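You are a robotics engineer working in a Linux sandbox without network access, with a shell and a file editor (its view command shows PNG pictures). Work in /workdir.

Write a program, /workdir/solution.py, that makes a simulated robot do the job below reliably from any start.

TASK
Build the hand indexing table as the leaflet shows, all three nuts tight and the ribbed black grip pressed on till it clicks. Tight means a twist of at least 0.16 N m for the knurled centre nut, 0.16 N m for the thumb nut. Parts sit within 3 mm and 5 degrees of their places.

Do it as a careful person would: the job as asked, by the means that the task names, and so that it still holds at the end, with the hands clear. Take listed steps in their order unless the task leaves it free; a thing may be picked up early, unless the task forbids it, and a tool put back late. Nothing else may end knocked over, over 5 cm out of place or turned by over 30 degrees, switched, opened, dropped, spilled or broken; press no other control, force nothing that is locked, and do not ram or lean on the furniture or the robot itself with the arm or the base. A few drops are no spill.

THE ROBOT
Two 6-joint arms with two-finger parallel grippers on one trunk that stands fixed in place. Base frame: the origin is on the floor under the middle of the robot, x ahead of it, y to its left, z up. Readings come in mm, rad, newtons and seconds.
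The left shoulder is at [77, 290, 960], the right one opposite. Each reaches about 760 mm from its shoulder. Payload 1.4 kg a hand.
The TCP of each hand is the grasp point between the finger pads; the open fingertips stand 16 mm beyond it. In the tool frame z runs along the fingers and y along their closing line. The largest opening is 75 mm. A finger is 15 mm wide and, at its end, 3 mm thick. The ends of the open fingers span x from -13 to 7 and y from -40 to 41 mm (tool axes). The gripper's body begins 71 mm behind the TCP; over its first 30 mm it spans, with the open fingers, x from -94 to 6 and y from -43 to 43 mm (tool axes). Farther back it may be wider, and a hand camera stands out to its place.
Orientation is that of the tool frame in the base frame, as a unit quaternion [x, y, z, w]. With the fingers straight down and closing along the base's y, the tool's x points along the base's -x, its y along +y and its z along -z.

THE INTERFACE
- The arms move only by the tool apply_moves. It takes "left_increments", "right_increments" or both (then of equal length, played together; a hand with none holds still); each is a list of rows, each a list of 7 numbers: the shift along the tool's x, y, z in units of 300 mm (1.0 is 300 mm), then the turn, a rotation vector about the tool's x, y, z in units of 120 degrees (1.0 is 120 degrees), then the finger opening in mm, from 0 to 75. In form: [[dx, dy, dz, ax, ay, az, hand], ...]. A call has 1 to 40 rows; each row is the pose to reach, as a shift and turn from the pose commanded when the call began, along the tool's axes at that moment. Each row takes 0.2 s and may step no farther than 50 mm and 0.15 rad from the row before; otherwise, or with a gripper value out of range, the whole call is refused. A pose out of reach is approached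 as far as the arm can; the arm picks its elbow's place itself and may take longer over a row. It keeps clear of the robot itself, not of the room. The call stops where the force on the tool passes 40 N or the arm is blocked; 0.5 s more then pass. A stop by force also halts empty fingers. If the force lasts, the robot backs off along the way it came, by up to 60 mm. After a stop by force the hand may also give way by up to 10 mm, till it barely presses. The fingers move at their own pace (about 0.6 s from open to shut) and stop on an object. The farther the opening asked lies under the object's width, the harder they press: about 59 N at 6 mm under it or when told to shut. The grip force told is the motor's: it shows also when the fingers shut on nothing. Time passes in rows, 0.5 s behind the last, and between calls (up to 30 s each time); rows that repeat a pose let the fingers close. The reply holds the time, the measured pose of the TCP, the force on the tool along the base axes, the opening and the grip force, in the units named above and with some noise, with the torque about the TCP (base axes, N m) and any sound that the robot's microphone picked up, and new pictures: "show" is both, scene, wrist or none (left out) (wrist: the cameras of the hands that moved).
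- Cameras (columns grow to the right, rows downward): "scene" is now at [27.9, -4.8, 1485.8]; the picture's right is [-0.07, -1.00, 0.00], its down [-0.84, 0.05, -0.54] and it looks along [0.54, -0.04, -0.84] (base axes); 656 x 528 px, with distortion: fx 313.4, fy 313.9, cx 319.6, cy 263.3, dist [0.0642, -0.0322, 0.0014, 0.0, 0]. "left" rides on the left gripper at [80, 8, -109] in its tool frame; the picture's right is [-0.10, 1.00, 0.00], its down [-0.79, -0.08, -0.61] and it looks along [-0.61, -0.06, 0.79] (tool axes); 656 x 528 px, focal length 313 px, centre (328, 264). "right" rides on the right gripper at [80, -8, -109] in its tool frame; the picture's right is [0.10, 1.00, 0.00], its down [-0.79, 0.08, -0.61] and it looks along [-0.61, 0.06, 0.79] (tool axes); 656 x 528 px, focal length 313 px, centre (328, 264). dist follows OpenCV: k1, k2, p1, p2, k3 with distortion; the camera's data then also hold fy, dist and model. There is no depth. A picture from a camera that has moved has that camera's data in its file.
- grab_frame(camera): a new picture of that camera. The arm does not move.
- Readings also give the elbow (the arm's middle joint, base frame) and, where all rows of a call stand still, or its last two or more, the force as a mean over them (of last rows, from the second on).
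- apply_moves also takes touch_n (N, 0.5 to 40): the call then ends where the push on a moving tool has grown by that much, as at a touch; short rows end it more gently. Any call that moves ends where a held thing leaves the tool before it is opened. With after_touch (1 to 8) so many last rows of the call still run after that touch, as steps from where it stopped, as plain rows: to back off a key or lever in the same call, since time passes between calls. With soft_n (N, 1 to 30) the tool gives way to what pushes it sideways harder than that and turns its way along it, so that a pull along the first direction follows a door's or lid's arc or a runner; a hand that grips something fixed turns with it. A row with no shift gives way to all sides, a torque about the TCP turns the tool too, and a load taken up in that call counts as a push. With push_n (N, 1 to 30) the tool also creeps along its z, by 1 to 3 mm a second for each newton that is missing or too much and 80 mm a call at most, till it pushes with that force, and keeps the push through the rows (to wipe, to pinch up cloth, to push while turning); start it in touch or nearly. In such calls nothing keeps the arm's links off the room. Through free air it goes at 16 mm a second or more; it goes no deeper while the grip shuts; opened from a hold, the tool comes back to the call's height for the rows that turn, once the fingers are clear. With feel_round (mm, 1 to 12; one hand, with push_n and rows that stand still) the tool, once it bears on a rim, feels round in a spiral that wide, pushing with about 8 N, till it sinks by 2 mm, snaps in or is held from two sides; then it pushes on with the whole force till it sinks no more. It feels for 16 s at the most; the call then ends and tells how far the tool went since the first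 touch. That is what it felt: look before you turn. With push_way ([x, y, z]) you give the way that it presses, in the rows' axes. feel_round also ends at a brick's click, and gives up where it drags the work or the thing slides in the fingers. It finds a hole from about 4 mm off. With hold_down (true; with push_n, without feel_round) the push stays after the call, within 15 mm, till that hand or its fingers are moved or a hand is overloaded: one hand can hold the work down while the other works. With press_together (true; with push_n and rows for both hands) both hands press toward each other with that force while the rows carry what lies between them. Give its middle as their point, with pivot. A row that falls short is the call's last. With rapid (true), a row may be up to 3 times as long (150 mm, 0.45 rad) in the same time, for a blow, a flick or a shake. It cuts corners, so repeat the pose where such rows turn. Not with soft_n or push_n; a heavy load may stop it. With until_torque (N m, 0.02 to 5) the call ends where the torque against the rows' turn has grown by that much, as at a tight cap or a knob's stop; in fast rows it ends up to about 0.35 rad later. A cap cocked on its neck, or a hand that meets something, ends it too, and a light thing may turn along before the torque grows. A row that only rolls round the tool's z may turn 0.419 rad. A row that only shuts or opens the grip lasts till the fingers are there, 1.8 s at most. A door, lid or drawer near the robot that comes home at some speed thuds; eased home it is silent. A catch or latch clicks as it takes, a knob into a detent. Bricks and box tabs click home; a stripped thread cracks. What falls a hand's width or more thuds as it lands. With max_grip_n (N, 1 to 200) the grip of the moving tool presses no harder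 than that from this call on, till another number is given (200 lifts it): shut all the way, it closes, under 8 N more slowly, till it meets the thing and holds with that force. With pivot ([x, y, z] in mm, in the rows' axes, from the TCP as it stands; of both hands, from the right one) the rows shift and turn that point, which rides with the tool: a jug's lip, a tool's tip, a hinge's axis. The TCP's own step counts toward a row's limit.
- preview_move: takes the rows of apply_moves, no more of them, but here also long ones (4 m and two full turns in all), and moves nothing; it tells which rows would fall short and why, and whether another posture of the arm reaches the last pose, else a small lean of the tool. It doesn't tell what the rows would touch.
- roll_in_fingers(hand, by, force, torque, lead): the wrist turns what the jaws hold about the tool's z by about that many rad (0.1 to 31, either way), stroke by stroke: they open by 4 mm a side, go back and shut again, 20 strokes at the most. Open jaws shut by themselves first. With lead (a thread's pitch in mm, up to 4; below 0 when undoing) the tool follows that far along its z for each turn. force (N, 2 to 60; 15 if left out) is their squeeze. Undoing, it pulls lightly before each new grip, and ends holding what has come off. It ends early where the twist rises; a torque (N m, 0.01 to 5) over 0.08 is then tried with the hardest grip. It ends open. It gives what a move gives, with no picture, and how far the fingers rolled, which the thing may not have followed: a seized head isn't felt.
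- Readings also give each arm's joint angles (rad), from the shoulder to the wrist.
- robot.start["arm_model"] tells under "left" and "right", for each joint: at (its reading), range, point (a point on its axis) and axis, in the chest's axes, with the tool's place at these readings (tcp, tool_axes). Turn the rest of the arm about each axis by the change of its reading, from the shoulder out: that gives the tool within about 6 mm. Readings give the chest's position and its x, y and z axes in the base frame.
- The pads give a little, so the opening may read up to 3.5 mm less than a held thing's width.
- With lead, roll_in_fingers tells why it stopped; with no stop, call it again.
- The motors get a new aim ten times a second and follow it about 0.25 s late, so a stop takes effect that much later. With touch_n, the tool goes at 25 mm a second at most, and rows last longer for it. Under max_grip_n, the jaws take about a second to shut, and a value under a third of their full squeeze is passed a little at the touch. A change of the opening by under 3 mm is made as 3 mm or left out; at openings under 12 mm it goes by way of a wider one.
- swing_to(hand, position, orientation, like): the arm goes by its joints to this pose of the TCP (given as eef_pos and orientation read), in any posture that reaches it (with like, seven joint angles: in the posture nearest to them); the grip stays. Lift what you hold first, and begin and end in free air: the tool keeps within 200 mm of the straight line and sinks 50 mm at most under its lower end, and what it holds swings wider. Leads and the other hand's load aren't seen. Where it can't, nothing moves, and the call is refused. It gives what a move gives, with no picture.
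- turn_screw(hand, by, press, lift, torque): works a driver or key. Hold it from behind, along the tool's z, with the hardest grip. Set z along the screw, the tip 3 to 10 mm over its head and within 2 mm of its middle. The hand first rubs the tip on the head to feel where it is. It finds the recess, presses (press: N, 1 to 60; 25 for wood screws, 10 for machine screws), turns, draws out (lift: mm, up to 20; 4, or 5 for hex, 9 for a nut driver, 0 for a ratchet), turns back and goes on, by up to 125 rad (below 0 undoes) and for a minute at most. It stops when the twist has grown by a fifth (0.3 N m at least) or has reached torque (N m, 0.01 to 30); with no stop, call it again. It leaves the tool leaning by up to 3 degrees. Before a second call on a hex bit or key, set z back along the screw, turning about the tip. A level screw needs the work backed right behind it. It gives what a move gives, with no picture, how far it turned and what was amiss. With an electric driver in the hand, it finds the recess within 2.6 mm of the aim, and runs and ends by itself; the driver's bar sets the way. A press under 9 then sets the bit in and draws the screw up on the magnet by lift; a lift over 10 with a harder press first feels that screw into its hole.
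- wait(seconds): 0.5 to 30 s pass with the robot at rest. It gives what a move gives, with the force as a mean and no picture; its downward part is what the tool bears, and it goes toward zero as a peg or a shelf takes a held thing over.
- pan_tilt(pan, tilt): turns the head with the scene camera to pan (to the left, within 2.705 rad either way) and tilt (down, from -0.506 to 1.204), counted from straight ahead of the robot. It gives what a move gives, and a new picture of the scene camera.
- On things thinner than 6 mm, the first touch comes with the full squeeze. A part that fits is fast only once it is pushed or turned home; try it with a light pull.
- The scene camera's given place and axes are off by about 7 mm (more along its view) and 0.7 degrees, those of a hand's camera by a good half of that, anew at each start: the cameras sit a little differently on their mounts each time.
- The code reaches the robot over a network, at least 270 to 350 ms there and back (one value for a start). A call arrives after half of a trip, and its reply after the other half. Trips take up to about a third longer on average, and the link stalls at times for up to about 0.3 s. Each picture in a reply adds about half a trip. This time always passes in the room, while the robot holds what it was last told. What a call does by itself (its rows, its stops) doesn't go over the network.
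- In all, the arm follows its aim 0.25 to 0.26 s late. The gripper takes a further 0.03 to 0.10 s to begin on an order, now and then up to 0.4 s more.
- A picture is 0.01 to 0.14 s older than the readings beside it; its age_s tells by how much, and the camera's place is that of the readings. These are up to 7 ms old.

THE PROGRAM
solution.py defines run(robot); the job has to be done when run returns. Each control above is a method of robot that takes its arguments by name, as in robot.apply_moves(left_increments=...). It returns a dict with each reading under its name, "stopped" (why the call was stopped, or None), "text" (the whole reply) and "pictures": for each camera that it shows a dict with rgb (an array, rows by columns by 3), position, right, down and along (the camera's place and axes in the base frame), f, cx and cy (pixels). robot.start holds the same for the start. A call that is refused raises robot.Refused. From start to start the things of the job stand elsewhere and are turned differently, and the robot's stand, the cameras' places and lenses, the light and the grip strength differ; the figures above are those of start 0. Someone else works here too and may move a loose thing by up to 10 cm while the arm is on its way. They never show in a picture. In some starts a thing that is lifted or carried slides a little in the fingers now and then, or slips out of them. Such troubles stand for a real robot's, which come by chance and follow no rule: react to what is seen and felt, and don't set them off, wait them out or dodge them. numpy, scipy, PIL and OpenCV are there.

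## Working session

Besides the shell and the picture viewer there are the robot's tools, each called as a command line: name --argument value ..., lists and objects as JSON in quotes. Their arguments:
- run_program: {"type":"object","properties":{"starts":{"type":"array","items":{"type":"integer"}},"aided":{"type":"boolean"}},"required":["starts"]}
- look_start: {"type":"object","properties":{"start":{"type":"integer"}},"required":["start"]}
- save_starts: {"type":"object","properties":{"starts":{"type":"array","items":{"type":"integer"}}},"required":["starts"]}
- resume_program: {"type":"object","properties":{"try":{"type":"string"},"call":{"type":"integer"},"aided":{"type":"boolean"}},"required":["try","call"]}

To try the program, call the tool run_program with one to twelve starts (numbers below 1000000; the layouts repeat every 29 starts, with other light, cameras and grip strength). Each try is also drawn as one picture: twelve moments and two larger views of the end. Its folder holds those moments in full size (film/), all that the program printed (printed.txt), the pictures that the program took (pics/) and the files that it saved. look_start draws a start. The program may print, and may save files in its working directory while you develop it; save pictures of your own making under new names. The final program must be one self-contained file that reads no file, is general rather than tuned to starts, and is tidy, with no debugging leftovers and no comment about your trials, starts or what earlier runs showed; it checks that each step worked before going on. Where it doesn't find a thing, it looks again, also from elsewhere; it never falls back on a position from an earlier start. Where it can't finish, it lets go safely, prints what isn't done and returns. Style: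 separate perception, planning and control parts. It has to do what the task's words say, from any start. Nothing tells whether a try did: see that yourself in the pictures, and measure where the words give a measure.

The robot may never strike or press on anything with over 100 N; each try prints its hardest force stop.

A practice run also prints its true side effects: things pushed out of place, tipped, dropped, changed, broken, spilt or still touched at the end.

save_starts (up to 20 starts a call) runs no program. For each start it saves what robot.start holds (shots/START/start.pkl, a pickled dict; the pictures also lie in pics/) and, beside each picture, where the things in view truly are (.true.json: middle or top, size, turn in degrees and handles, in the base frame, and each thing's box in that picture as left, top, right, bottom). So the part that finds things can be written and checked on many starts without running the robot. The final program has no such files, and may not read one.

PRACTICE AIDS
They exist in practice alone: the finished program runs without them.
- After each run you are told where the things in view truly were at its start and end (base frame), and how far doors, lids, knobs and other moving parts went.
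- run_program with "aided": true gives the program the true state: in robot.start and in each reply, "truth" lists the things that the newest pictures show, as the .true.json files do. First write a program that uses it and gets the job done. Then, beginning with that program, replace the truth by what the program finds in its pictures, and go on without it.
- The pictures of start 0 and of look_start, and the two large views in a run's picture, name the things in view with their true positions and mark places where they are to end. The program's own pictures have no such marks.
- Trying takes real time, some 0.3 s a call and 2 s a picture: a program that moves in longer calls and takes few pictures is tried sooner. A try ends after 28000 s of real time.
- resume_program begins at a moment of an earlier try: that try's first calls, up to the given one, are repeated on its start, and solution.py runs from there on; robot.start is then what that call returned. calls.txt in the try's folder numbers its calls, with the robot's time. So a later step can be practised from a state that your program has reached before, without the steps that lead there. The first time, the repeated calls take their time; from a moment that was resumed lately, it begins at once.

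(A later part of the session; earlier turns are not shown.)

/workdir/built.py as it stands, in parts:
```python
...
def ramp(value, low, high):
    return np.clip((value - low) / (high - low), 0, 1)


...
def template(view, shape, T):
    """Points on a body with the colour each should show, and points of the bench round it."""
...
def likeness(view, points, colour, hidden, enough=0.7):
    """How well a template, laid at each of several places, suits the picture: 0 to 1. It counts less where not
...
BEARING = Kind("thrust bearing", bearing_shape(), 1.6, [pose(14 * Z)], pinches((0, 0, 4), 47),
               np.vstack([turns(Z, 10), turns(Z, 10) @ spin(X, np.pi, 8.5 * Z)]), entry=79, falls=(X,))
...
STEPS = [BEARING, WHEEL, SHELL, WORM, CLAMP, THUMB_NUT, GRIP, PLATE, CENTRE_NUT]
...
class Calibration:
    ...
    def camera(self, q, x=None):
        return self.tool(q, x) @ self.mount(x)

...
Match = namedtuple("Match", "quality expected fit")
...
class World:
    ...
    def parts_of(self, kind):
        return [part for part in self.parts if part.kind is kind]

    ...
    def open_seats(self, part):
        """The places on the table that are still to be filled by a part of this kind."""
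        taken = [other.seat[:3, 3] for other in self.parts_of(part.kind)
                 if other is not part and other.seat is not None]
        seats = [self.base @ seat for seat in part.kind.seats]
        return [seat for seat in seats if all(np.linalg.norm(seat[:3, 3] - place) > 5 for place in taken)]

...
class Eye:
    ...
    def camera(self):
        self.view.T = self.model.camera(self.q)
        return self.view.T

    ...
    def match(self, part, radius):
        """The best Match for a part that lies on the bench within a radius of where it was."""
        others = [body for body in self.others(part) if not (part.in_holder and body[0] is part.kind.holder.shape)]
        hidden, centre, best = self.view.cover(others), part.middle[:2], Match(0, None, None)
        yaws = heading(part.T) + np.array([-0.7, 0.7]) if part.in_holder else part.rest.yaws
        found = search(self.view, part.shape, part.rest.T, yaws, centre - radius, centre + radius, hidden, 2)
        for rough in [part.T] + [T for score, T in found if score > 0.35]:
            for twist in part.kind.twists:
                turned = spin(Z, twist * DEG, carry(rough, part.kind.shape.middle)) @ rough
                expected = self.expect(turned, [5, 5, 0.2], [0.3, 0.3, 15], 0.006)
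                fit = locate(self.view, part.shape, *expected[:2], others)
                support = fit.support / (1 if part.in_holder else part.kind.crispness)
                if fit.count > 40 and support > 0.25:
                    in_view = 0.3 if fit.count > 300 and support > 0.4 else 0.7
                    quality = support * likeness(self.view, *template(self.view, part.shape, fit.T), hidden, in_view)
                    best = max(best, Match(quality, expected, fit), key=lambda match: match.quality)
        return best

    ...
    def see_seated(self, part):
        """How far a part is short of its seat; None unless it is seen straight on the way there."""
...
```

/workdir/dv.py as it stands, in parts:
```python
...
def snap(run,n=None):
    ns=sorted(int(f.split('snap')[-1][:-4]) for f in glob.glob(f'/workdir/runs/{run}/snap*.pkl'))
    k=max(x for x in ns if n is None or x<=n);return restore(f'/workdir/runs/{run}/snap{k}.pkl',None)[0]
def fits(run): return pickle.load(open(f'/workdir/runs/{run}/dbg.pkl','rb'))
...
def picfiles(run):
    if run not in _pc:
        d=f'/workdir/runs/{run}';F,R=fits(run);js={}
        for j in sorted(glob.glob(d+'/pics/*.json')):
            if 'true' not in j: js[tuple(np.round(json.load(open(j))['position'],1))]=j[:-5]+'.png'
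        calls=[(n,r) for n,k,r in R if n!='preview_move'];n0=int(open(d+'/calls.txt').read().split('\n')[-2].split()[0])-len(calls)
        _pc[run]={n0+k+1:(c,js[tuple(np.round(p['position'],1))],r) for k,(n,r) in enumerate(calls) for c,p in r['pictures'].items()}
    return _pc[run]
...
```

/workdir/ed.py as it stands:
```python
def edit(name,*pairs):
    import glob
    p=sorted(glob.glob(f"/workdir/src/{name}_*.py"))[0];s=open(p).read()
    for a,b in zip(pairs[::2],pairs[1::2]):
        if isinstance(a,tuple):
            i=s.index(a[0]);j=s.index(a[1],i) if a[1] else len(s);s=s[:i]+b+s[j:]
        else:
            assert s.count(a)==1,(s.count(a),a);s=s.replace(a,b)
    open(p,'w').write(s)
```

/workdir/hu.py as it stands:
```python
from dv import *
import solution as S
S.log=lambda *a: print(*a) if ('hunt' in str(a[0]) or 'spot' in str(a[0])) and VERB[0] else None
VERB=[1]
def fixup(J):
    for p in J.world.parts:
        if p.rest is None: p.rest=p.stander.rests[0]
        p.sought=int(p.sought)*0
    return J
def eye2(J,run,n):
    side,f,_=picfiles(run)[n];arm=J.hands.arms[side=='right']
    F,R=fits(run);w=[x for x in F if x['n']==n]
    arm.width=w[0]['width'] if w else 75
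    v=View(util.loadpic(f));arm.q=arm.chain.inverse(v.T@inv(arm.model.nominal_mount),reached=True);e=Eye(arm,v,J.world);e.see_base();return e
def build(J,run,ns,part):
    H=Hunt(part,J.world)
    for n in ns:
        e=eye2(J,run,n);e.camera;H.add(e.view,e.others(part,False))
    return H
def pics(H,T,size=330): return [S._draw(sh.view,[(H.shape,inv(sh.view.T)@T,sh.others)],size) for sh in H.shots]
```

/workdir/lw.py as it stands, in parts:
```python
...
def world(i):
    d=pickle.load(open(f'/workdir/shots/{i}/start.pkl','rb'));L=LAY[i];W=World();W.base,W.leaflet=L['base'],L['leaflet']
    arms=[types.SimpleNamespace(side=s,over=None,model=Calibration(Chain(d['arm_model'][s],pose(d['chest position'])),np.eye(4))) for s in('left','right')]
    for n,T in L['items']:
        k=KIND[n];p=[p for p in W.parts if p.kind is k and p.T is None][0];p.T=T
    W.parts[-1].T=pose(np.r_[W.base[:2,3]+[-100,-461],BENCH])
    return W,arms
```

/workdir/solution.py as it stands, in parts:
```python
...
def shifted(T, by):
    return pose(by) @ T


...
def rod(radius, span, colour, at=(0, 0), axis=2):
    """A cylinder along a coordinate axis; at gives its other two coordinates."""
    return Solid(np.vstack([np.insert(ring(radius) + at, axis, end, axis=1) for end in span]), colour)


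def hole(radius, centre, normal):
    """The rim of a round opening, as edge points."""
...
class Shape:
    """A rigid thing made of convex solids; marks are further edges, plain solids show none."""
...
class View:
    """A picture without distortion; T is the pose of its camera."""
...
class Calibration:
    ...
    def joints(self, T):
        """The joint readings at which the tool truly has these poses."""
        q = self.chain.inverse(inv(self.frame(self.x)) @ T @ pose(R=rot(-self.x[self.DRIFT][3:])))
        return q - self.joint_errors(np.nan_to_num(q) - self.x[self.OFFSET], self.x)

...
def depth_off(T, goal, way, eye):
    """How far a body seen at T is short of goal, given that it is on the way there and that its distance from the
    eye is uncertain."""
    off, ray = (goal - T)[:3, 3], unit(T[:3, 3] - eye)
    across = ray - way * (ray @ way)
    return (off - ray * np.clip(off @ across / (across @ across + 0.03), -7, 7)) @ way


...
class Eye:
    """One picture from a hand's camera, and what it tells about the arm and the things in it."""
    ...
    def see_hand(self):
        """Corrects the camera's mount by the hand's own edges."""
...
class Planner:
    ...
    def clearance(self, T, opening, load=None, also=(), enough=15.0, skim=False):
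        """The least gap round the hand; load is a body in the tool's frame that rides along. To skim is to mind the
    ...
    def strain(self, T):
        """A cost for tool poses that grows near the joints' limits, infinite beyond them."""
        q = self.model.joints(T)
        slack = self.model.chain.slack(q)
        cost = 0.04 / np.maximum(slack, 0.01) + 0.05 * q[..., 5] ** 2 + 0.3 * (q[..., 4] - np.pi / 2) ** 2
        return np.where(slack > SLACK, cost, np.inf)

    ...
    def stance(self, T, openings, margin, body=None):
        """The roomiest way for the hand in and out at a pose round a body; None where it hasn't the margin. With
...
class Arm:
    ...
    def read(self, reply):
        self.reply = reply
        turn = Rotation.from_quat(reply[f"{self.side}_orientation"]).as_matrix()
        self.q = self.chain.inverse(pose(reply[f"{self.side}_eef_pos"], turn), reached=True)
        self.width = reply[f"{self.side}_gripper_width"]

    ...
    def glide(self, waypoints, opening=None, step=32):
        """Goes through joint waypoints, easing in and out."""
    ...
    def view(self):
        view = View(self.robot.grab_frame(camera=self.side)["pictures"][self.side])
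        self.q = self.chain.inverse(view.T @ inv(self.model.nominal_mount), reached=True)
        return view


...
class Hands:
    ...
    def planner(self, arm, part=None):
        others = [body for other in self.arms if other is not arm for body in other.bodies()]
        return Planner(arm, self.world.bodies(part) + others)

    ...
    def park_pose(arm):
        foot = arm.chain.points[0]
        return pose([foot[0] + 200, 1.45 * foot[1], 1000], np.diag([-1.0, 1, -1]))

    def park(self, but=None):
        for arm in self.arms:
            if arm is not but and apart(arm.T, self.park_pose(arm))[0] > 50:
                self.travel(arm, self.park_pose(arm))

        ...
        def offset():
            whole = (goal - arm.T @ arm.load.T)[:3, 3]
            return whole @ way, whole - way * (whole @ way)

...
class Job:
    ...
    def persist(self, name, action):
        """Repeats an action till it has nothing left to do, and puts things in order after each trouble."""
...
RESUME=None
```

View /workdir/m.png

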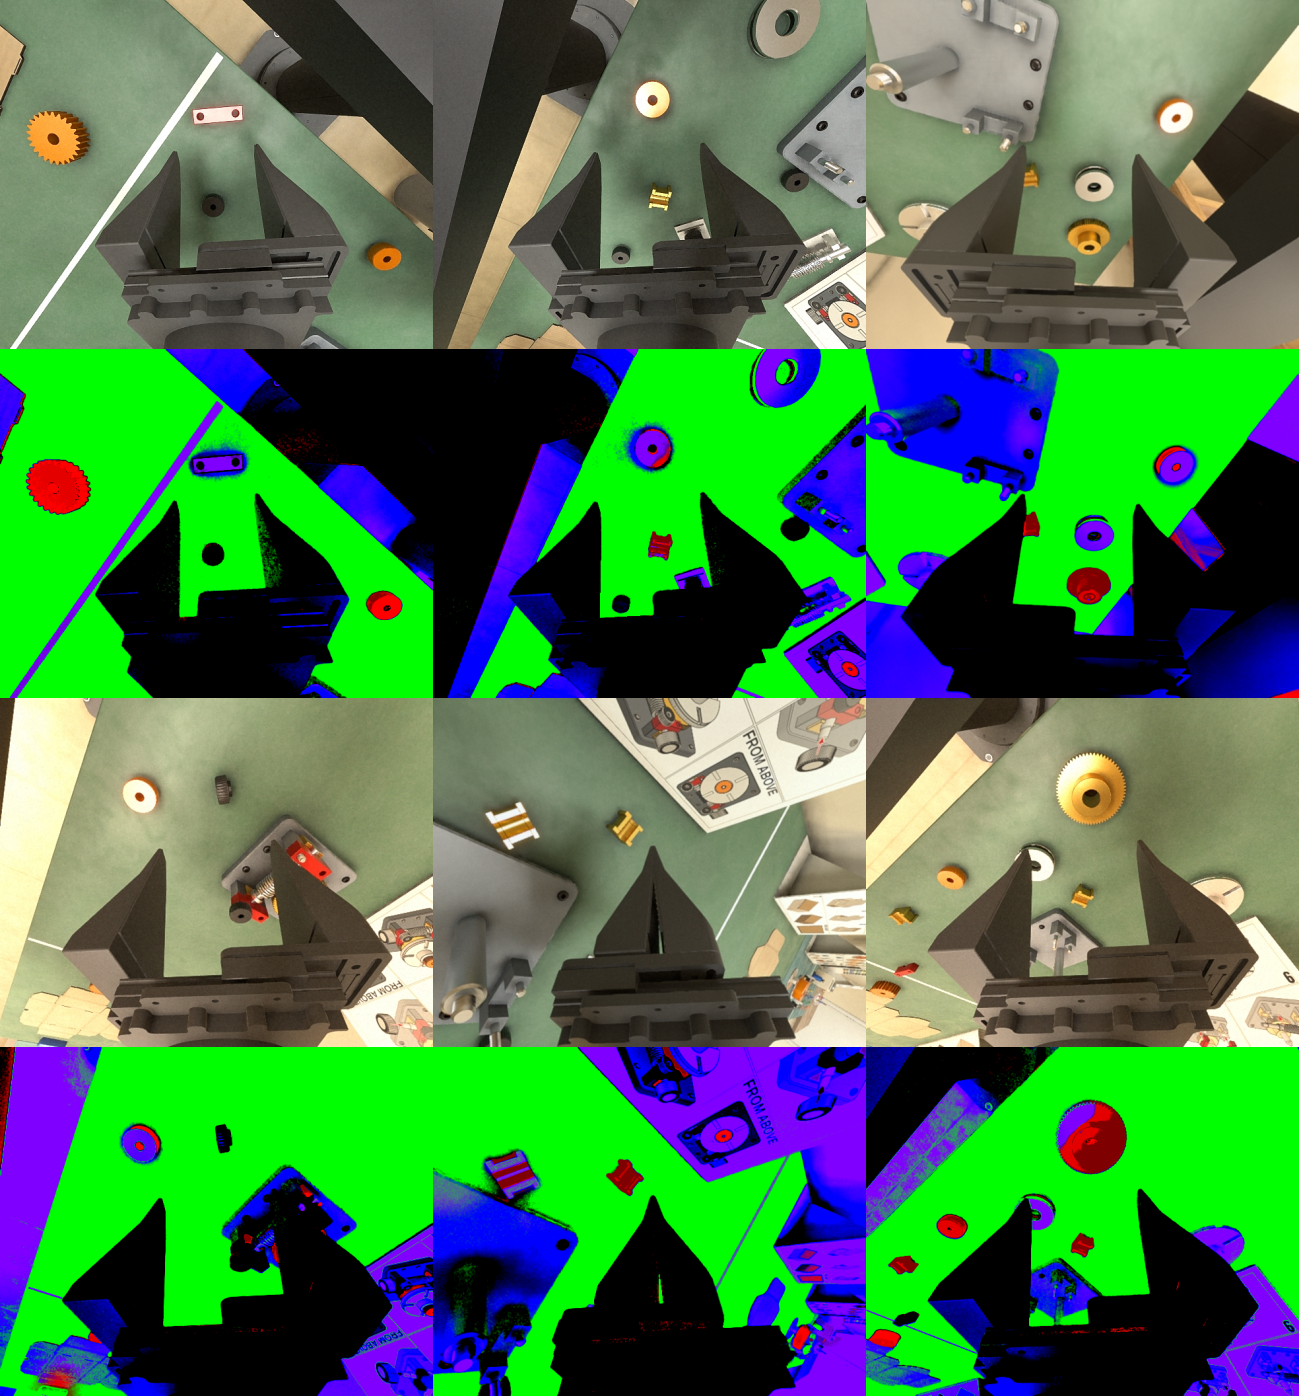

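```bash
cd /workdir; export OMP_NUM_THREADS=1 OPENBLAS_NUM_THREADS=1; python3 - <<'E'
from ed import edit
edit('f','''                    quality = support * likeness(self.view, *template(self.view, part.shape, fit.T), hidden, in_view)
                    best = max(best, Match(quality, expected, fit), key=lambda match: match.quality)
''','''                    colour = likeness(self.view, *template(self.view, part.shape, fit.T), hidden, in_view)
                    colour += 0.3 * ramp(support, 0.55, 0.65) * (fit.count > 90)  # glare may wash the colour out
                    best = max(best, Match(support * colour, expected, fit), key=lambda match: match.quality)
''')
E
cat > t37.py <<'E'
from hu import *
S.log=lambda *a:None;S._draw=lambda *a,**k:np.zeros((9,9,3),np.uint8);os.chdir('/tmp/dv')
bad=0;tot=0
for run in [r.split('/')[-1] for p in sys.argv[1:] for r in sorted(glob.glob(f'/workdir/runs/{p}*'))]:
    F,R=fits(run);ns=sorted(int(f.split('snap')[-1][:-4]) for f in glob.glob(f'/workdir/runs/{run}/snap*.pkl'))
    J=fixup(snap(run,ns[0]));q=J.world.parts_of(BEARING)[0];q.T=q.seat=J.world.open_seats(q)[0];pf=picfiles(run)
    for n in [n for n in pf if n<ns[0] and pf[n][0]!='scene'][1::4]:
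        r=eye2(J,run,n).see_seated(q);tot+=1
        if r is not None: print('FALSE bearing',run,n,r)
    for f in [f for f in F if f['what']=='see_seated']:
        later=[n for n in ns if f['n']<=n<=f['n']+1]
        if not later: continue
        J=fixup(snap(run,later[0]));W=J.world
        for a in J.hands.arms:a.load=None
        e=eye2(J,run,f['n']);seen=e.camera@f['T']
        mine=[p for p in W.parts if p.kind.name==f['name'] and p.seat is not None]
        if not mine: continue
        p=min(mine,key=lambda p:np.linalg.norm((p.seat-seen)[:3,3]));r=e.see_seated(p);tot+=1
        if r is None: print('MISSED',run,f['n'],f['name'])
        for k in STEPS:
            todo=[q for q in W.parts_of(k) if q.seat is None]
            if todo:
                q=todo[0];q.T=q.seat=W.open_seats(q)[0];q.in_holder=False;r=e.see_seated(q);tot+=1
                if r is not None: print('FALSE',run,f['n'],k.name,r)
                break
    print(run,tot,flush=True)
E
timeout 575 python3 t37.py 036
```

```text
036_start112 31
036_start113 62
MISSED 036_start114 223 saddle clamp
036_start114 93
036_start115 122
036_start116 131
036_start117 142
MISSED 036_start118 216 worm shaft
036_start118 167
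MISSED 036_start119 232 saddle clamp
MISSED 036_start119 249 saddle clamp
036_start119 199
036_start120 231
MISSED 036_start121 323 saddle clamp
036_start121 262
036_start122 291
036_start123 323
```

```bash
cd /workdir; cat final.sh mk.sh; ./final.sh; awk 'length>120{print FILENAME": "FNR": "$0}' src/*.py | grep -v " log(" ; cat src/a_geometry.py src/e_arm_model.py
```

```text
#!/bin/bash
# the program without development lines
cd /workdir; cat src/*.py | grep -v '^\s*log(\|^\s*snapshot(' > solution.py; python3 -m py_compile solution.py && echo clean built; awk 'length>120' solution.py | wc -l
#!/bin/bash
# mk.sh [try snapshot]
cd /workdir; cat src/*.py dbg.py $X > solution.py
if [ -n "$1" ]; then echo "RESUME='/workdir/runs/$1/snap$2.pkl'" >> solution.py; else echo "RESUME=None" >> solution.py; fi
python3 -m py_compile solution.py && echo built
clean built
7
src/b_models.py: 43:     return Shape([rod(33.6, (0, 11.8), "brass"), rod(17.8, (11.8, 30), "brass")], [hole(8.1, 30 * Z, Z), hole(8.1, 0 * Z, -Z)])
src/b_models.py: 87:     return Shape([rod(r, span, "steel", axis=1) for r, span in spans], plain=[rod(10.7, (-17.8, 17.8), "steel", axis=1)])
src/g_planning.py: 147:         """The cheapest way to take an overturned part at place and to set it down on a spot, tipped by a right angle."""
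src/g_planning.py: 179:                 leaving, cost = self.stance(shifted(stance.T, by + 8 * Z), [(0, 4)], 3.0), cost + 0.6 * (8 - stance.room)
src/i_skills.py: 160:             if slid and (planner.clearance(seated, arm.width + 5) < 0 or np.isinf(planner.strain(shifted(seated, entry)))):
src/i_skills.py: 203:                 if offset()[0] < 5 and depth_off(arm.T @ arm.load.T, goal, way, arm.model.camera(arm.q)[:3, 3]) < tolerance:
src/i_skills.py: 206:                     force = np.clip(force + np.clip(0.15 * ((offset()[1] + guess) @ toward + 0.8), -0.4, 0.35), 0.2, 2.5)
from collections import Counter, namedtuple
from contextlib import contextmanager, suppress
from copy import copy
from dataclasses import dataclass, field
from functools import cached_property, lru_cache
from itertools import compress, islice

import cv2
import numpy as np
from scipy.spatial import ConvexHull
from scipy.spatial.transform import Rotation

DEG = np.pi / 180
X, Y, Z = np.eye(3)


# ======================================================================================
# Geometry: poses are 4 x 4 matrices in mm; a twist is [shift, rotation vector]
# ======================================================================================

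def unit(v):
    return v / np.maximum(np.linalg.norm(v, axis=-1, keepdims=True), 1e-12)


def rot(vector):
    vector = np.asarray(vector, float)
    return Rotation.from_rotvec(vector.reshape(-1, 3)).as_matrix().reshape(vector.shape + (3,))


def rotvec(R):
    return Rotation.from_matrix(R).as_rotvec()


def pose(p=(0, 0, 0), R=None):
    T = np.eye(4)
    T[:3, 3] = p
    if R is not None:
        T[:3, :3] = R
    return T


def flat(x, y, z, yaw=0.0):
    return pose((x, y, z), rot(Z * yaw))


def inv(T):
    return pose(-T[:3, :3].T @ T[:3, 3], T[:3, :3].T)


def carry(T, points):
    return np.asarray(points, float) @ T[:3, :3].T + T[:3, 3]


def shifted(T, by):
    return pose(by) @ T


def from_twist(twist):
    return pose(twist[:3], rot(twist[3:]))


def to_twist(T):
    return np.r_[T[:3, 3], rotvec(T[:3, :3])]


def heading(T):
    return np.arctan2(T[1, 0], T[0, 0])


def wrap(angle, period=2 * np.pi):
    return (angle + period / 2) % period - period / 2


def spin(axis, angle, point=(0, 0, 0)):
    """The motion that turns about an axis through a point; angle may be an array."""
    R = rot(np.multiply.outer(angle, axis))
    T = np.tile(np.eye(4), R.shape[:-2] + (1, 1))
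    T[..., :3, :3], T[..., :3, 3] = R, point - R @ np.asarray(point, float)
    return T


def angle_about(axis, a, b):
    """The turn about an axis that brings direction a nearest to b; all may be arrays."""
    return np.arctan2((axis * np.cross(a, b)).sum(-1), (a * b).sum(-1) - (axis * a).sum(-1) * (axis * b).sum(-1))


def apart(A, B):
    """The distance and the angle between two poses."""
    twist = to_twist(inv(A) @ B)
    return np.linalg.norm(twist[:3]), np.linalg.norm(twist[3:])


class Solid:
    """A convex body given by its corners, with its faces and points along its edges."""

    def __init__(self, corners, colour, sharp=25 * DEG, spacing=1.2):
        self.corners, self.colour = np.asarray(corners, float), colour
        hull = ConvexHull(self.corners)
        self.planes = np.unique(hull.equations.round(5), axis=0)
        rows = []
        for face, (triangle, neighbours) in enumerate(zip(hull.simplices, hull.neighbors)):
            for k, other in enumerate(neighbours):
                n1, n2 = hull.equations[face, :3], hull.equations[other, :3]
                if other < face or n1 @ n2 > 0.99999:
                    continue
                a, b = self.corners[np.delete(triangle, k)]
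                count = max(1, round(np.linalg.norm(b - a) / spacing))
                for s in (np.arange(count) + 0.5) / count:
                    rows.append(np.r_[a + s * (b - a), unit(b - a), n1, n2, n1 @ n2 < np.cos(sharp)])
        self.edges = np.array(rows)


def ring(radius, count=None):
    count = count or int(np.clip(4 * round(radius * 0.7), 16, 64))
    angles = (np.arange(count) + 0.5) * 2 * np.pi / count
    return radius / np.cos(np.pi / count) ** 0.8 * np.c_[np.cos(angles), np.sin(angles)]


def box(xs, ys, zs, colour):
    return Solid([(x, y, z) for x in xs for y in ys for z in zs], colour)


def rod(radius, span, colour, at=(0, 0), axis=2):
    """A cylinder along a coordinate axis; at gives its other two coordinates."""
    return Solid(np.vstack([np.insert(ring(radius) + at, axis, end, axis=1) for end in span]), colour)


def hole(radius, centre, normal):
    """The rim of a round opening, as edge points."""
    normal = np.asarray(normal, float)
    u = unit(np.cross(normal, X if abs(normal[0]) < 0.9 else Y))
    spokes = unit(ring(radius, int(max(16, 5 * radius))) @ np.array([u, np.cross(normal, u)]))
    normals = np.tile(normal, (len(spokes), 1))
    return np.c_[centre + radius * spokes, np.cross(normal, spokes), normals, normals, np.ones(len(spokes))]


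def line(a, b, normal, spacing=1.2):
    """A straight edge drawn on a face, as edge points."""
    a, b = np.asarray(a, float), np.asarray(b, float)
    count = max(1, round(np.linalg.norm(b - a) / spacing))
    return np.array([np.r_[a + s * (b - a), unit(b - a), normal, normal, 1] for s in (np.arange(count) + 0.5) / count])


class Shape:
    """A rigid thing made of convex solids; marks are further edges, plain solids show none."""

    def __init__(self, solids, marks=(), plain=()):
        self.edged, self.marks, self.plain, self.solids = solids, marks, plain, [*solids, *plain]
        self.planes = np.vstack([s.planes for s in self.solids])
        self.starts = np.cumsum([0] + [len(s.planes) for s in self.solids[:-1]])
        self.corners = np.vstack([s.corners for s in self.solids])
        self.colours = np.array([s.colour for s in self.solids])
        edges = np.vstack([s.edges for s in solids] + list(marks) + [np.zeros((0, 13))])
        p, n1, n2 = edges[:, :3], edges[:, 6:9], edges[:, 9:12]
        a, b, c = (self.distance(p + 0.05 * d) < 0 for d in (n1 - n2, n2 - n1, n1 + n2))
        seam = (edges[:, 12] > 0) & (np.abs((n1 * n2).sum(1)) < 0.9) & (a.astype(int) + b + c != 0)
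        seam &= ~(c & (a != b))
        self.edges = edges[~seam & (self.distance(p) > -0.15)]

    @cached_property
    def probes(self):
        """Points all over the shape's edges, about 3 mm apart."""
        points = np.vstack([self.corners] + [s.edges[:, :3] for s in self.solids])
        return points[np.unique((points / 3).round(), axis=0, return_index=True)[1]]

    @cached_property
    def bounds(self):
        return self.corners.min(0), self.corners.max(0)

    @cached_property
    def middle(self):
        return np.mean(self.bounds, axis=0)

    @cached_property
    def size(self):
        return np.ptp(self.corners, axis=0)

    def distance(self, points):
        """About how far points lie outside the shape; negative inside."""
        heights = points @ self.planes[:, :3].T + self.planes[:, 3]
        return np.maximum.reduceat(heights, self.starts, axis=1).min(1)

    def cast(self, origin, rays):
        """For each ray the multiple of it at which it enters the shape, and the solid hit."""
        slope = (rays @ self.planes[:, :3].T).astype(np.float32)
        slope[slope == 0] = 1e-9
        t = -(self.planes[:, :3] @ origin + self.planes[:, 3]).astype(np.float32) / slope
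        enter = np.maximum.reduceat(np.where(slope < 0, t, -np.inf), self.starts, axis=1)
        leave = np.minimum.reduceat(np.where(slope > 0, t, np.inf), self.starts, axis=1)
        enter = np.where((enter < leave) & (enter > 0), enter, np.inf)
        return enter.min(1), enter.argmin(1)


def gap(a, place_a, b, place_b, enough=15.0):
    """About how far two shapes are apart, up to enough; negative where they overlap."""
    result = enough
    for shape, other, T in ((a, b, inv(place_a) @ place_b), (b, a, inv(place_b) @ place_a)):
        (low, high), hull = shape.bounds, carry(T, other.corners)
        if (hull.min(0) > high + enough).any() or (hull.max(0) < low - enough).any():
            return enough
        points = carry(T, other.probes)
        points = points[((points > low - result) & (points < high + result)).all(1)]
        result = shape.distance(points).min(initial=result)
    return result


# ======================================================================================
# Perception II: where a hand truly is, given its joints. Pictures of known things
# correct the joints' readings, their sag, the shoulder's place and the camera's mount.
# ======================================================================================

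class Chain:
    """An arm's kinematics: a turning foot, three parallel joints and a two-joint wrist."""

    def __init__(self, model, chest):
        active = np.any(model["axis"], axis=1)
        self.at, self.limits = np.array(model["at"])[active], np.array(model["range"])[active]
        self.points = carry(chest, np.array(model["point"])[active])
        self.axes = unit(np.array(model["axis"])[active] @ chest[:3, :3].T)
        self.tool = chest @ pose(model["tcp"], Rotation.from_matrix(np.transpose(model["tool_axes"])).as_matrix())
        self.wrist = self.points[5] + self.axes[5] * (self.axes[5] @ (self.points[4] - self.points[5]))
        self.crook = angle_about(self.axes[1], *np.diff(self.points[1:4], axis=0))

    def links(self, q):
        T, links = np.eye(4), []
        for k in range(6):
            T = T @ spin(self.axes[k], q[..., k] - self.at[k], self.points[k])
            links.append(T)
        return links

    def forward(self, q):
        return self.links(q)[-1] @ self.tool

    def inverse(self, T, reached=False):
        """The joints for tool poses; NaN where the arm is too short, unless it is known to have reached them."""
        (foot, shoulder, elbow, pitch), (up, n, _, _, yaw, roll) = self.points[:4], self.axes
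        motion = T @ inv(self.tool)
        first = angle_about(up, self.wrist - foot, (motion @ np.r_[self.wrist, 1])[..., :3] - foot)
        motion = spin(up, -first, foot) @ motion
        R, wrist = motion[..., :3, :3], (motion @ np.r_[self.wrist, 1])[..., :3]
        new_roll = R @ roll
        new_yaw = unit(np.cross(n, new_roll)) * np.sign(yaw @ np.cross(n, roll))
        total = angle_about(n, yaw, new_yaw)
        bend = rot(np.multiply.outer(total, n))
        fifth = angle_about(new_yaw, bend @ roll, new_roll)
        sixth = angle_about(new_roll, new_yaw, R @ yaw)
        reach = wrist - bend @ (self.wrist - pitch) - shoulder
        upper, fore = elbow - shoulder, pitch - elbow
        cosine = ((reach ** 2).sum(-1) - upper @ upper - fore @ fore) / (2 * np.sqrt((upper @ upper) * (fore @ fore)))
        third = np.arccos(np.clip(cosine, -1, 1)) - self.crook
        second = angle_about(n, upper + rot(np.multiply.outer(third, n)) @ fore, reach)
        q = self.at + np.stack([first, second, third, total - second - third, fifth, sixth], -1)
        middle = self.limits.mean(1)
        return np.where(reached | (np.abs(cosine)[..., None] < 1), middle + wrap(q - middle), np.nan)

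    def slack(self, q):
        """How far the tightest joint is from its limit, or the elbow from straight; negative out of reach."""
        limit = np.minimum(q - self.limits[:, 0], self.limits[:, 1] - q).min(-1)
        stretch = 3.4 * (1 - np.cos((q[..., 2] - self.at[2] + self.crook) / 2))
        return np.nan_to_num(np.minimum(limit, stretch), nan=-1)

    def torques(self, q, point, force, moment=(0, 0, 0)):
        """The joint torques in N m that go with a force at a point of the tool and a moment."""
        links = self.links(q)
        at = (links[5] @ self.tool @ np.r_[point, 1])[..., :3]
        return np.stack([((np.cross(at - (link @ np.r_[pivot, 1])[..., :3], force) / 1000 + moment)
                          * (link[..., :3, :3] @ axis)).sum(-1)
                         for link, pivot, axis in zip(links, self.points, self.axes)], -1)

    def wrist_load(self, q):
        """The torque that the hand's weight puts on the two wrist joints."""
        return self.torques(q, [-44, 0, -90], -Z) * [0, 0, 0, 11, 7, 0]


class Calibration:
    """A Kalman filter over one arm's errors; drift takes up what the others don't explain."""

    MOUNT, OFFSET, SAG, FOOT, DRIFT = (slice(k, k + 6) for k in range(0, 30, 6))

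    def __init__(self, chain, mount):
        self.chain, self.nominal_mount = chain, mount
        self.x, self.sigma = np.zeros(30), np.zeros(30)
        self.x[self.SAG] = np.array([0, 0, 0, 0.4, 0.9, 0]) * DEG
        self.sigma[self.MOUNT] = np.r_[3, 3, 4, np.full(3, 0.3 * DEG)]
        self.sigma[self.OFFSET] = np.array([1.5, 1, 1, 3, 3, 3]) * DEG
        self.sigma[self.SAG] = np.array([0, 0, 0, 0.25, 0.5, 0]) * DEG
        self.sigma[self.FOOT] = np.r_[20, 20, 6, np.array([1, 1, 2]) * DEG]
        self.sigma[self.DRIFT] = np.r_[0.9, 0.9, 0.6, np.full(3, 0.12 * DEG)]
        self.P, self.last = np.diag(self.sigma ** 2), chain.at

    def frame(self, x):
        foot = self.chain.points[0]
        return pose(foot + x[self.DRIFT][:3]) @ from_twist(x[self.FOOT]) @ pose(-foot)

    def joint_errors(self, q, x):
        return x[self.OFFSET] + x[self.SAG] * self.chain.wrist_load(q)

    def tool(self, q, x=None):
        """The tool's true pose in the room at these joint readings."""
        x = self.x if x is None else x
        return self.frame(x) @ self.chain.forward(q + self.joint_errors(q, x)) @ pose(R=rot(x[self.DRIFT][3:]))

    def joints(self, T):
        """The joint readings at which the tool truly has these poses."""
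        q = self.chain.inverse(inv(self.frame(self.x)) @ T @ pose(R=rot(-self.x[self.DRIFT][3:])))
        return q - self.joint_errors(np.nan_to_num(q) - self.x[self.OFFSET], self.x)

    def mount(self, x=None):
        return self.nominal_mount @ from_twist((self.x if x is None else x)[self.MOUNT])

    def camera(self, q, x=None):
        return self.tool(q, x) @ self.mount(x)

    def moved_to(self, q):
        keep = np.ones(30)
        keep[self.DRIFT] = 0.8 * np.exp(-np.abs(q - self.last).max() / (30 * DEG))
        self.x *= keep
        self.P = self.P * np.outer(keep, keep) + np.diag((1 - keep ** 2) * self.sigma ** 2)
        self.last = q

    def expect(self, seen, noise):
        """The pose seen(x) that a body should have before the camera, its covariance and gradient."""
        T, H = seen(self.x), np.zeros((6, 30))
        for k in np.flatnonzero(self.sigma):
            step = 1e-3 * self.sigma[k]
            H[:, k] = to_twist(inv(T) @ seen(self.x + step * np.eye(30)[k])) / step
        return T, H @ self.P @ H.T + noise, H

    def learn(self, expected, fit):
        T, cov, H = expected
        gain, surprise = self.P @ H.T @ np.linalg.inv(cov), to_twist(inv(T) @ fit.T)
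        self.x = self.x + gain @ surprise
        if np.linalg.norm(surprise[:3]) < 12:  # a larger step is too far from linear to gain certainty from
            self.P = self.P - gain @ (cov - fit.cov) @ gain.T
```

```bash
cd /workdir; python3 - <<'E'
from ed import edit
edit('b','''    return Shape([rod(33.6, (0, 11.8), "brass"), rod(17.8, (11.8, 30), "brass")], [hole(8.1, 30 * Z, Z), hole(8.1, 0 * Z, -Z)])
''','''    return Shape([rod(33.6, (0, 11.8), "brass"), rod(17.8, (11.8, 30), "brass")],
                 [hole(8.1, 30 * Z, Z), hole(8.1, 0 * Z, -Z)])
''','''    return Shape([rod(r, span, "steel", axis=1) for r, span in spans], plain=[rod(10.7, (-17.8, 17.8), "steel", axis=1)])
''','''    thread = rod(10.7, (-17.8, 17.8), "steel", axis=1)
    return Shape([rod(r, span, "steel", axis=1) for r, span in spans], plain=[thread])
''')
edit('g','''The cheapest way to take an overturned part at place and to set it down on a spot, tipped by a right angle.''',
'''The cheapest way to take an overturned part at place and set it on a spot, tipped by a right angle.''',
'''                leaving, cost = self.stance(shifted(stance.T, by + 8 * Z), [(0, 4)], 3.0), cost + 0.6 * (8 - stance.room)
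''','''                cost += 0.6 * (8 - stance.room)
                leaving = self.stance(shifted(stance.T, by + 8 * Z), [(0, 4)], 3.0)
''')
edit('i','''            if slid and (planner.clearance(seated, arm.width + 5) < 0 or np.isinf(planner.strain(shifted(seated, entry)))):
''','''            too_far = np.isinf(planner.strain(shifted(seated, entry)))
            if slid and (too_far or planner.clearance(seated, arm.width + 5) < 0):
''','''                if offset()[0] < 5 and depth_off(arm.T @ arm.load.T, goal, way, arm.model.camera(arm.q)[:3, 3]) < tolerance:
                    return
                if stuck % 3:
                    force = np.clip(force + np.clip(0.15 * ((offset()[1] + guess) @ toward + 0.8), -0.4, 0.35), 0.2, 2.5)
''','''                (short, aside), eye = offset(), arm.model.camera(arm.q)[:3, 3]
                if short < 5 and depth_off(arm.T @ arm.load.T, goal, way, eye) < tolerance:
                    return
                if stuck % 3:
                    force = np.clip(force + np.clip(0.15 * ((aside + guess) @ toward + 0.8), -0.4, 0.35), 0.2, 2.5)
''')
edit('j','''    def get_ready(self):
        for arm in self.hands.arms:
            Eye(arm, View(self.robot.start["pictures"][arm.side]), self.world).see_hand()
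            arm.glide([arm.model.joints(self.hands.park_pose(arm))], 75)
        for pan''','''    def stand_by(self):
        """Takes the hands out of the head's view."""
        for arm in self.hands.arms:
            Eye(arm, View(self.robot.start["pictures"][arm.side]), self.world).see_hand()
            with suppress(Stopped):
                arm.glide([arm.model.joints(self.hands.park_pose(arm))], 75)

    def get_ready(self):
        """Surveys the bench with the head, and finds out where the hands truly are."""
        self.hands.park()
        for pan''',
'''        self.get_ready()
        with suppress''','''        self.stand_by()
        self.persist("looking round", self.get_ready)
        with suppress''')
E
cat >> dbg.py <<'E'
_stand=Job.stand_by
Job.stand_by=lambda self: None if RESUME else _stand(self)
E
./final.sh; cat > unused.py <<'E'
import ast,collections
src=open('/workdir/solution.py').read();t=ast.parse(src)
use=collections.Counter();defs=[]
for n in ast.walk(t):
    if isinstance(n,ast.Name) and isinstance(n.ctx,ast.Load): use[n.id]+=1
    elif isinstance(n,ast.Attribute) and isinstance(n.ctx,ast.Load): use[n.attr]+=1
    elif isinstance(n,(ast.FunctionDef,ast.ClassDef)): defs.append(n.name)
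    elif isinstance(n,ast.alias): defs.append(n.asname or n.name)
    elif isinstance(n,ast.Name): defs.append(n.id)
    elif isinstance(n,ast.Attribute): defs.append(n.attr)
print('unused',sorted({d for d in defs if not use[d]}))
for f in ast.walk(t):
    if isinstance(f,ast.FunctionDef):
        st={n.id for n in ast.walk(f) if isinstance(n,ast.Name) and isinstance(n.ctx,ast.Store)}|{a.arg for a in f.args.args}
        ld={n.id for n in ast.walk(f) if isinstance(n,ast.Name) and isinstance(n.ctx,ast.Load)}
        if st-ld-{'_','self'}: print(f.name,st-ld-{'_','self'})
E
python3 unused.py; grep -n "log\b\|snapshot" solution.py | grep -v np.log; cat t28.py | head -40
```

```text
clean built
0
unused ['_', '__init__', '__post_init__', 'run']
from hu import *
S.log=lambda *a: print(*a) if not str(a[0]).startswith('see_') else None
def show(plan):
    if plan is None: return print('PLAN none')
    print('PLAN',type(plan).__name__,plan.part.kind.name,plan.arm.side,'lean %.0f'%(np.arccos(-plan.pick.T[2,2])/DEG),'room %.1f'%plan.pick.room,getattr(plan,'final',''),plan.by.round(0) if hasattr(plan,'by') else (plan.goal[:3,3].round(0),plan.goal[2,:3].round(1)))
for run,sn,name,ns in (('035_start111',200,'worm shaft',[204,242,238]),('035_start100',439,'hand grip',[442,442,442]),('035_start110',134,'half shell',None)):
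    J=fixup(snap(run,sn));part=[p for p in J.world.parts if p.kind.name==name and not p.fitted][0]
    if ns:
        J.world.lift(part);it=iter(ns*9);J.hands.look_at=lambda *a:eye2(J,run,next(it));J.find(part)
    t=time.process_time();show(J.hands.strategist.fetch([part]));print('%.0fs'%(time.process_time()-t))
# a robot that does as it is told
class Fake:
    Refused=KeyError
    def __init__(s,J): s.J=J;s.n=0
    def apply_moves(s,**k):
        arm=s.J.hands.arms['right_increments' in k];row=k[arm.side+'_increments'][-1];T=arm.chain.forward(arm.aim)@from_twist(np.array(row[:6])*ROW_UNITS);s.n+='max_grip_n' in k
        return {arm.side+'_orientation':Rotation.from_matrix(T[:3,:3]).as_quat(),arm.side+'_eef_pos':T[:3,3],arm.side+'_gripper_width':row[6] or s.w,'stopped':None,arm.side+'_wrist_torque':[0,0,.3*(s.n>5)],arm.side+'_grasp_force':0}
run='035_start103';J=fixup(snap(run));r=Fake(J);e=eye2(J,run,522)
for a in J.hands.arms: a.robot=r
J.hands.look=lambda arm:e
plate,nut=J.world.parts_of(PLATE)[0],J.world.parts_of(CENTRE_NUT)[0];r.w=33
print(J.square_plate(),nut.fitted);r.w=31;J.hands.tighten(nut);J.hands.park()
```

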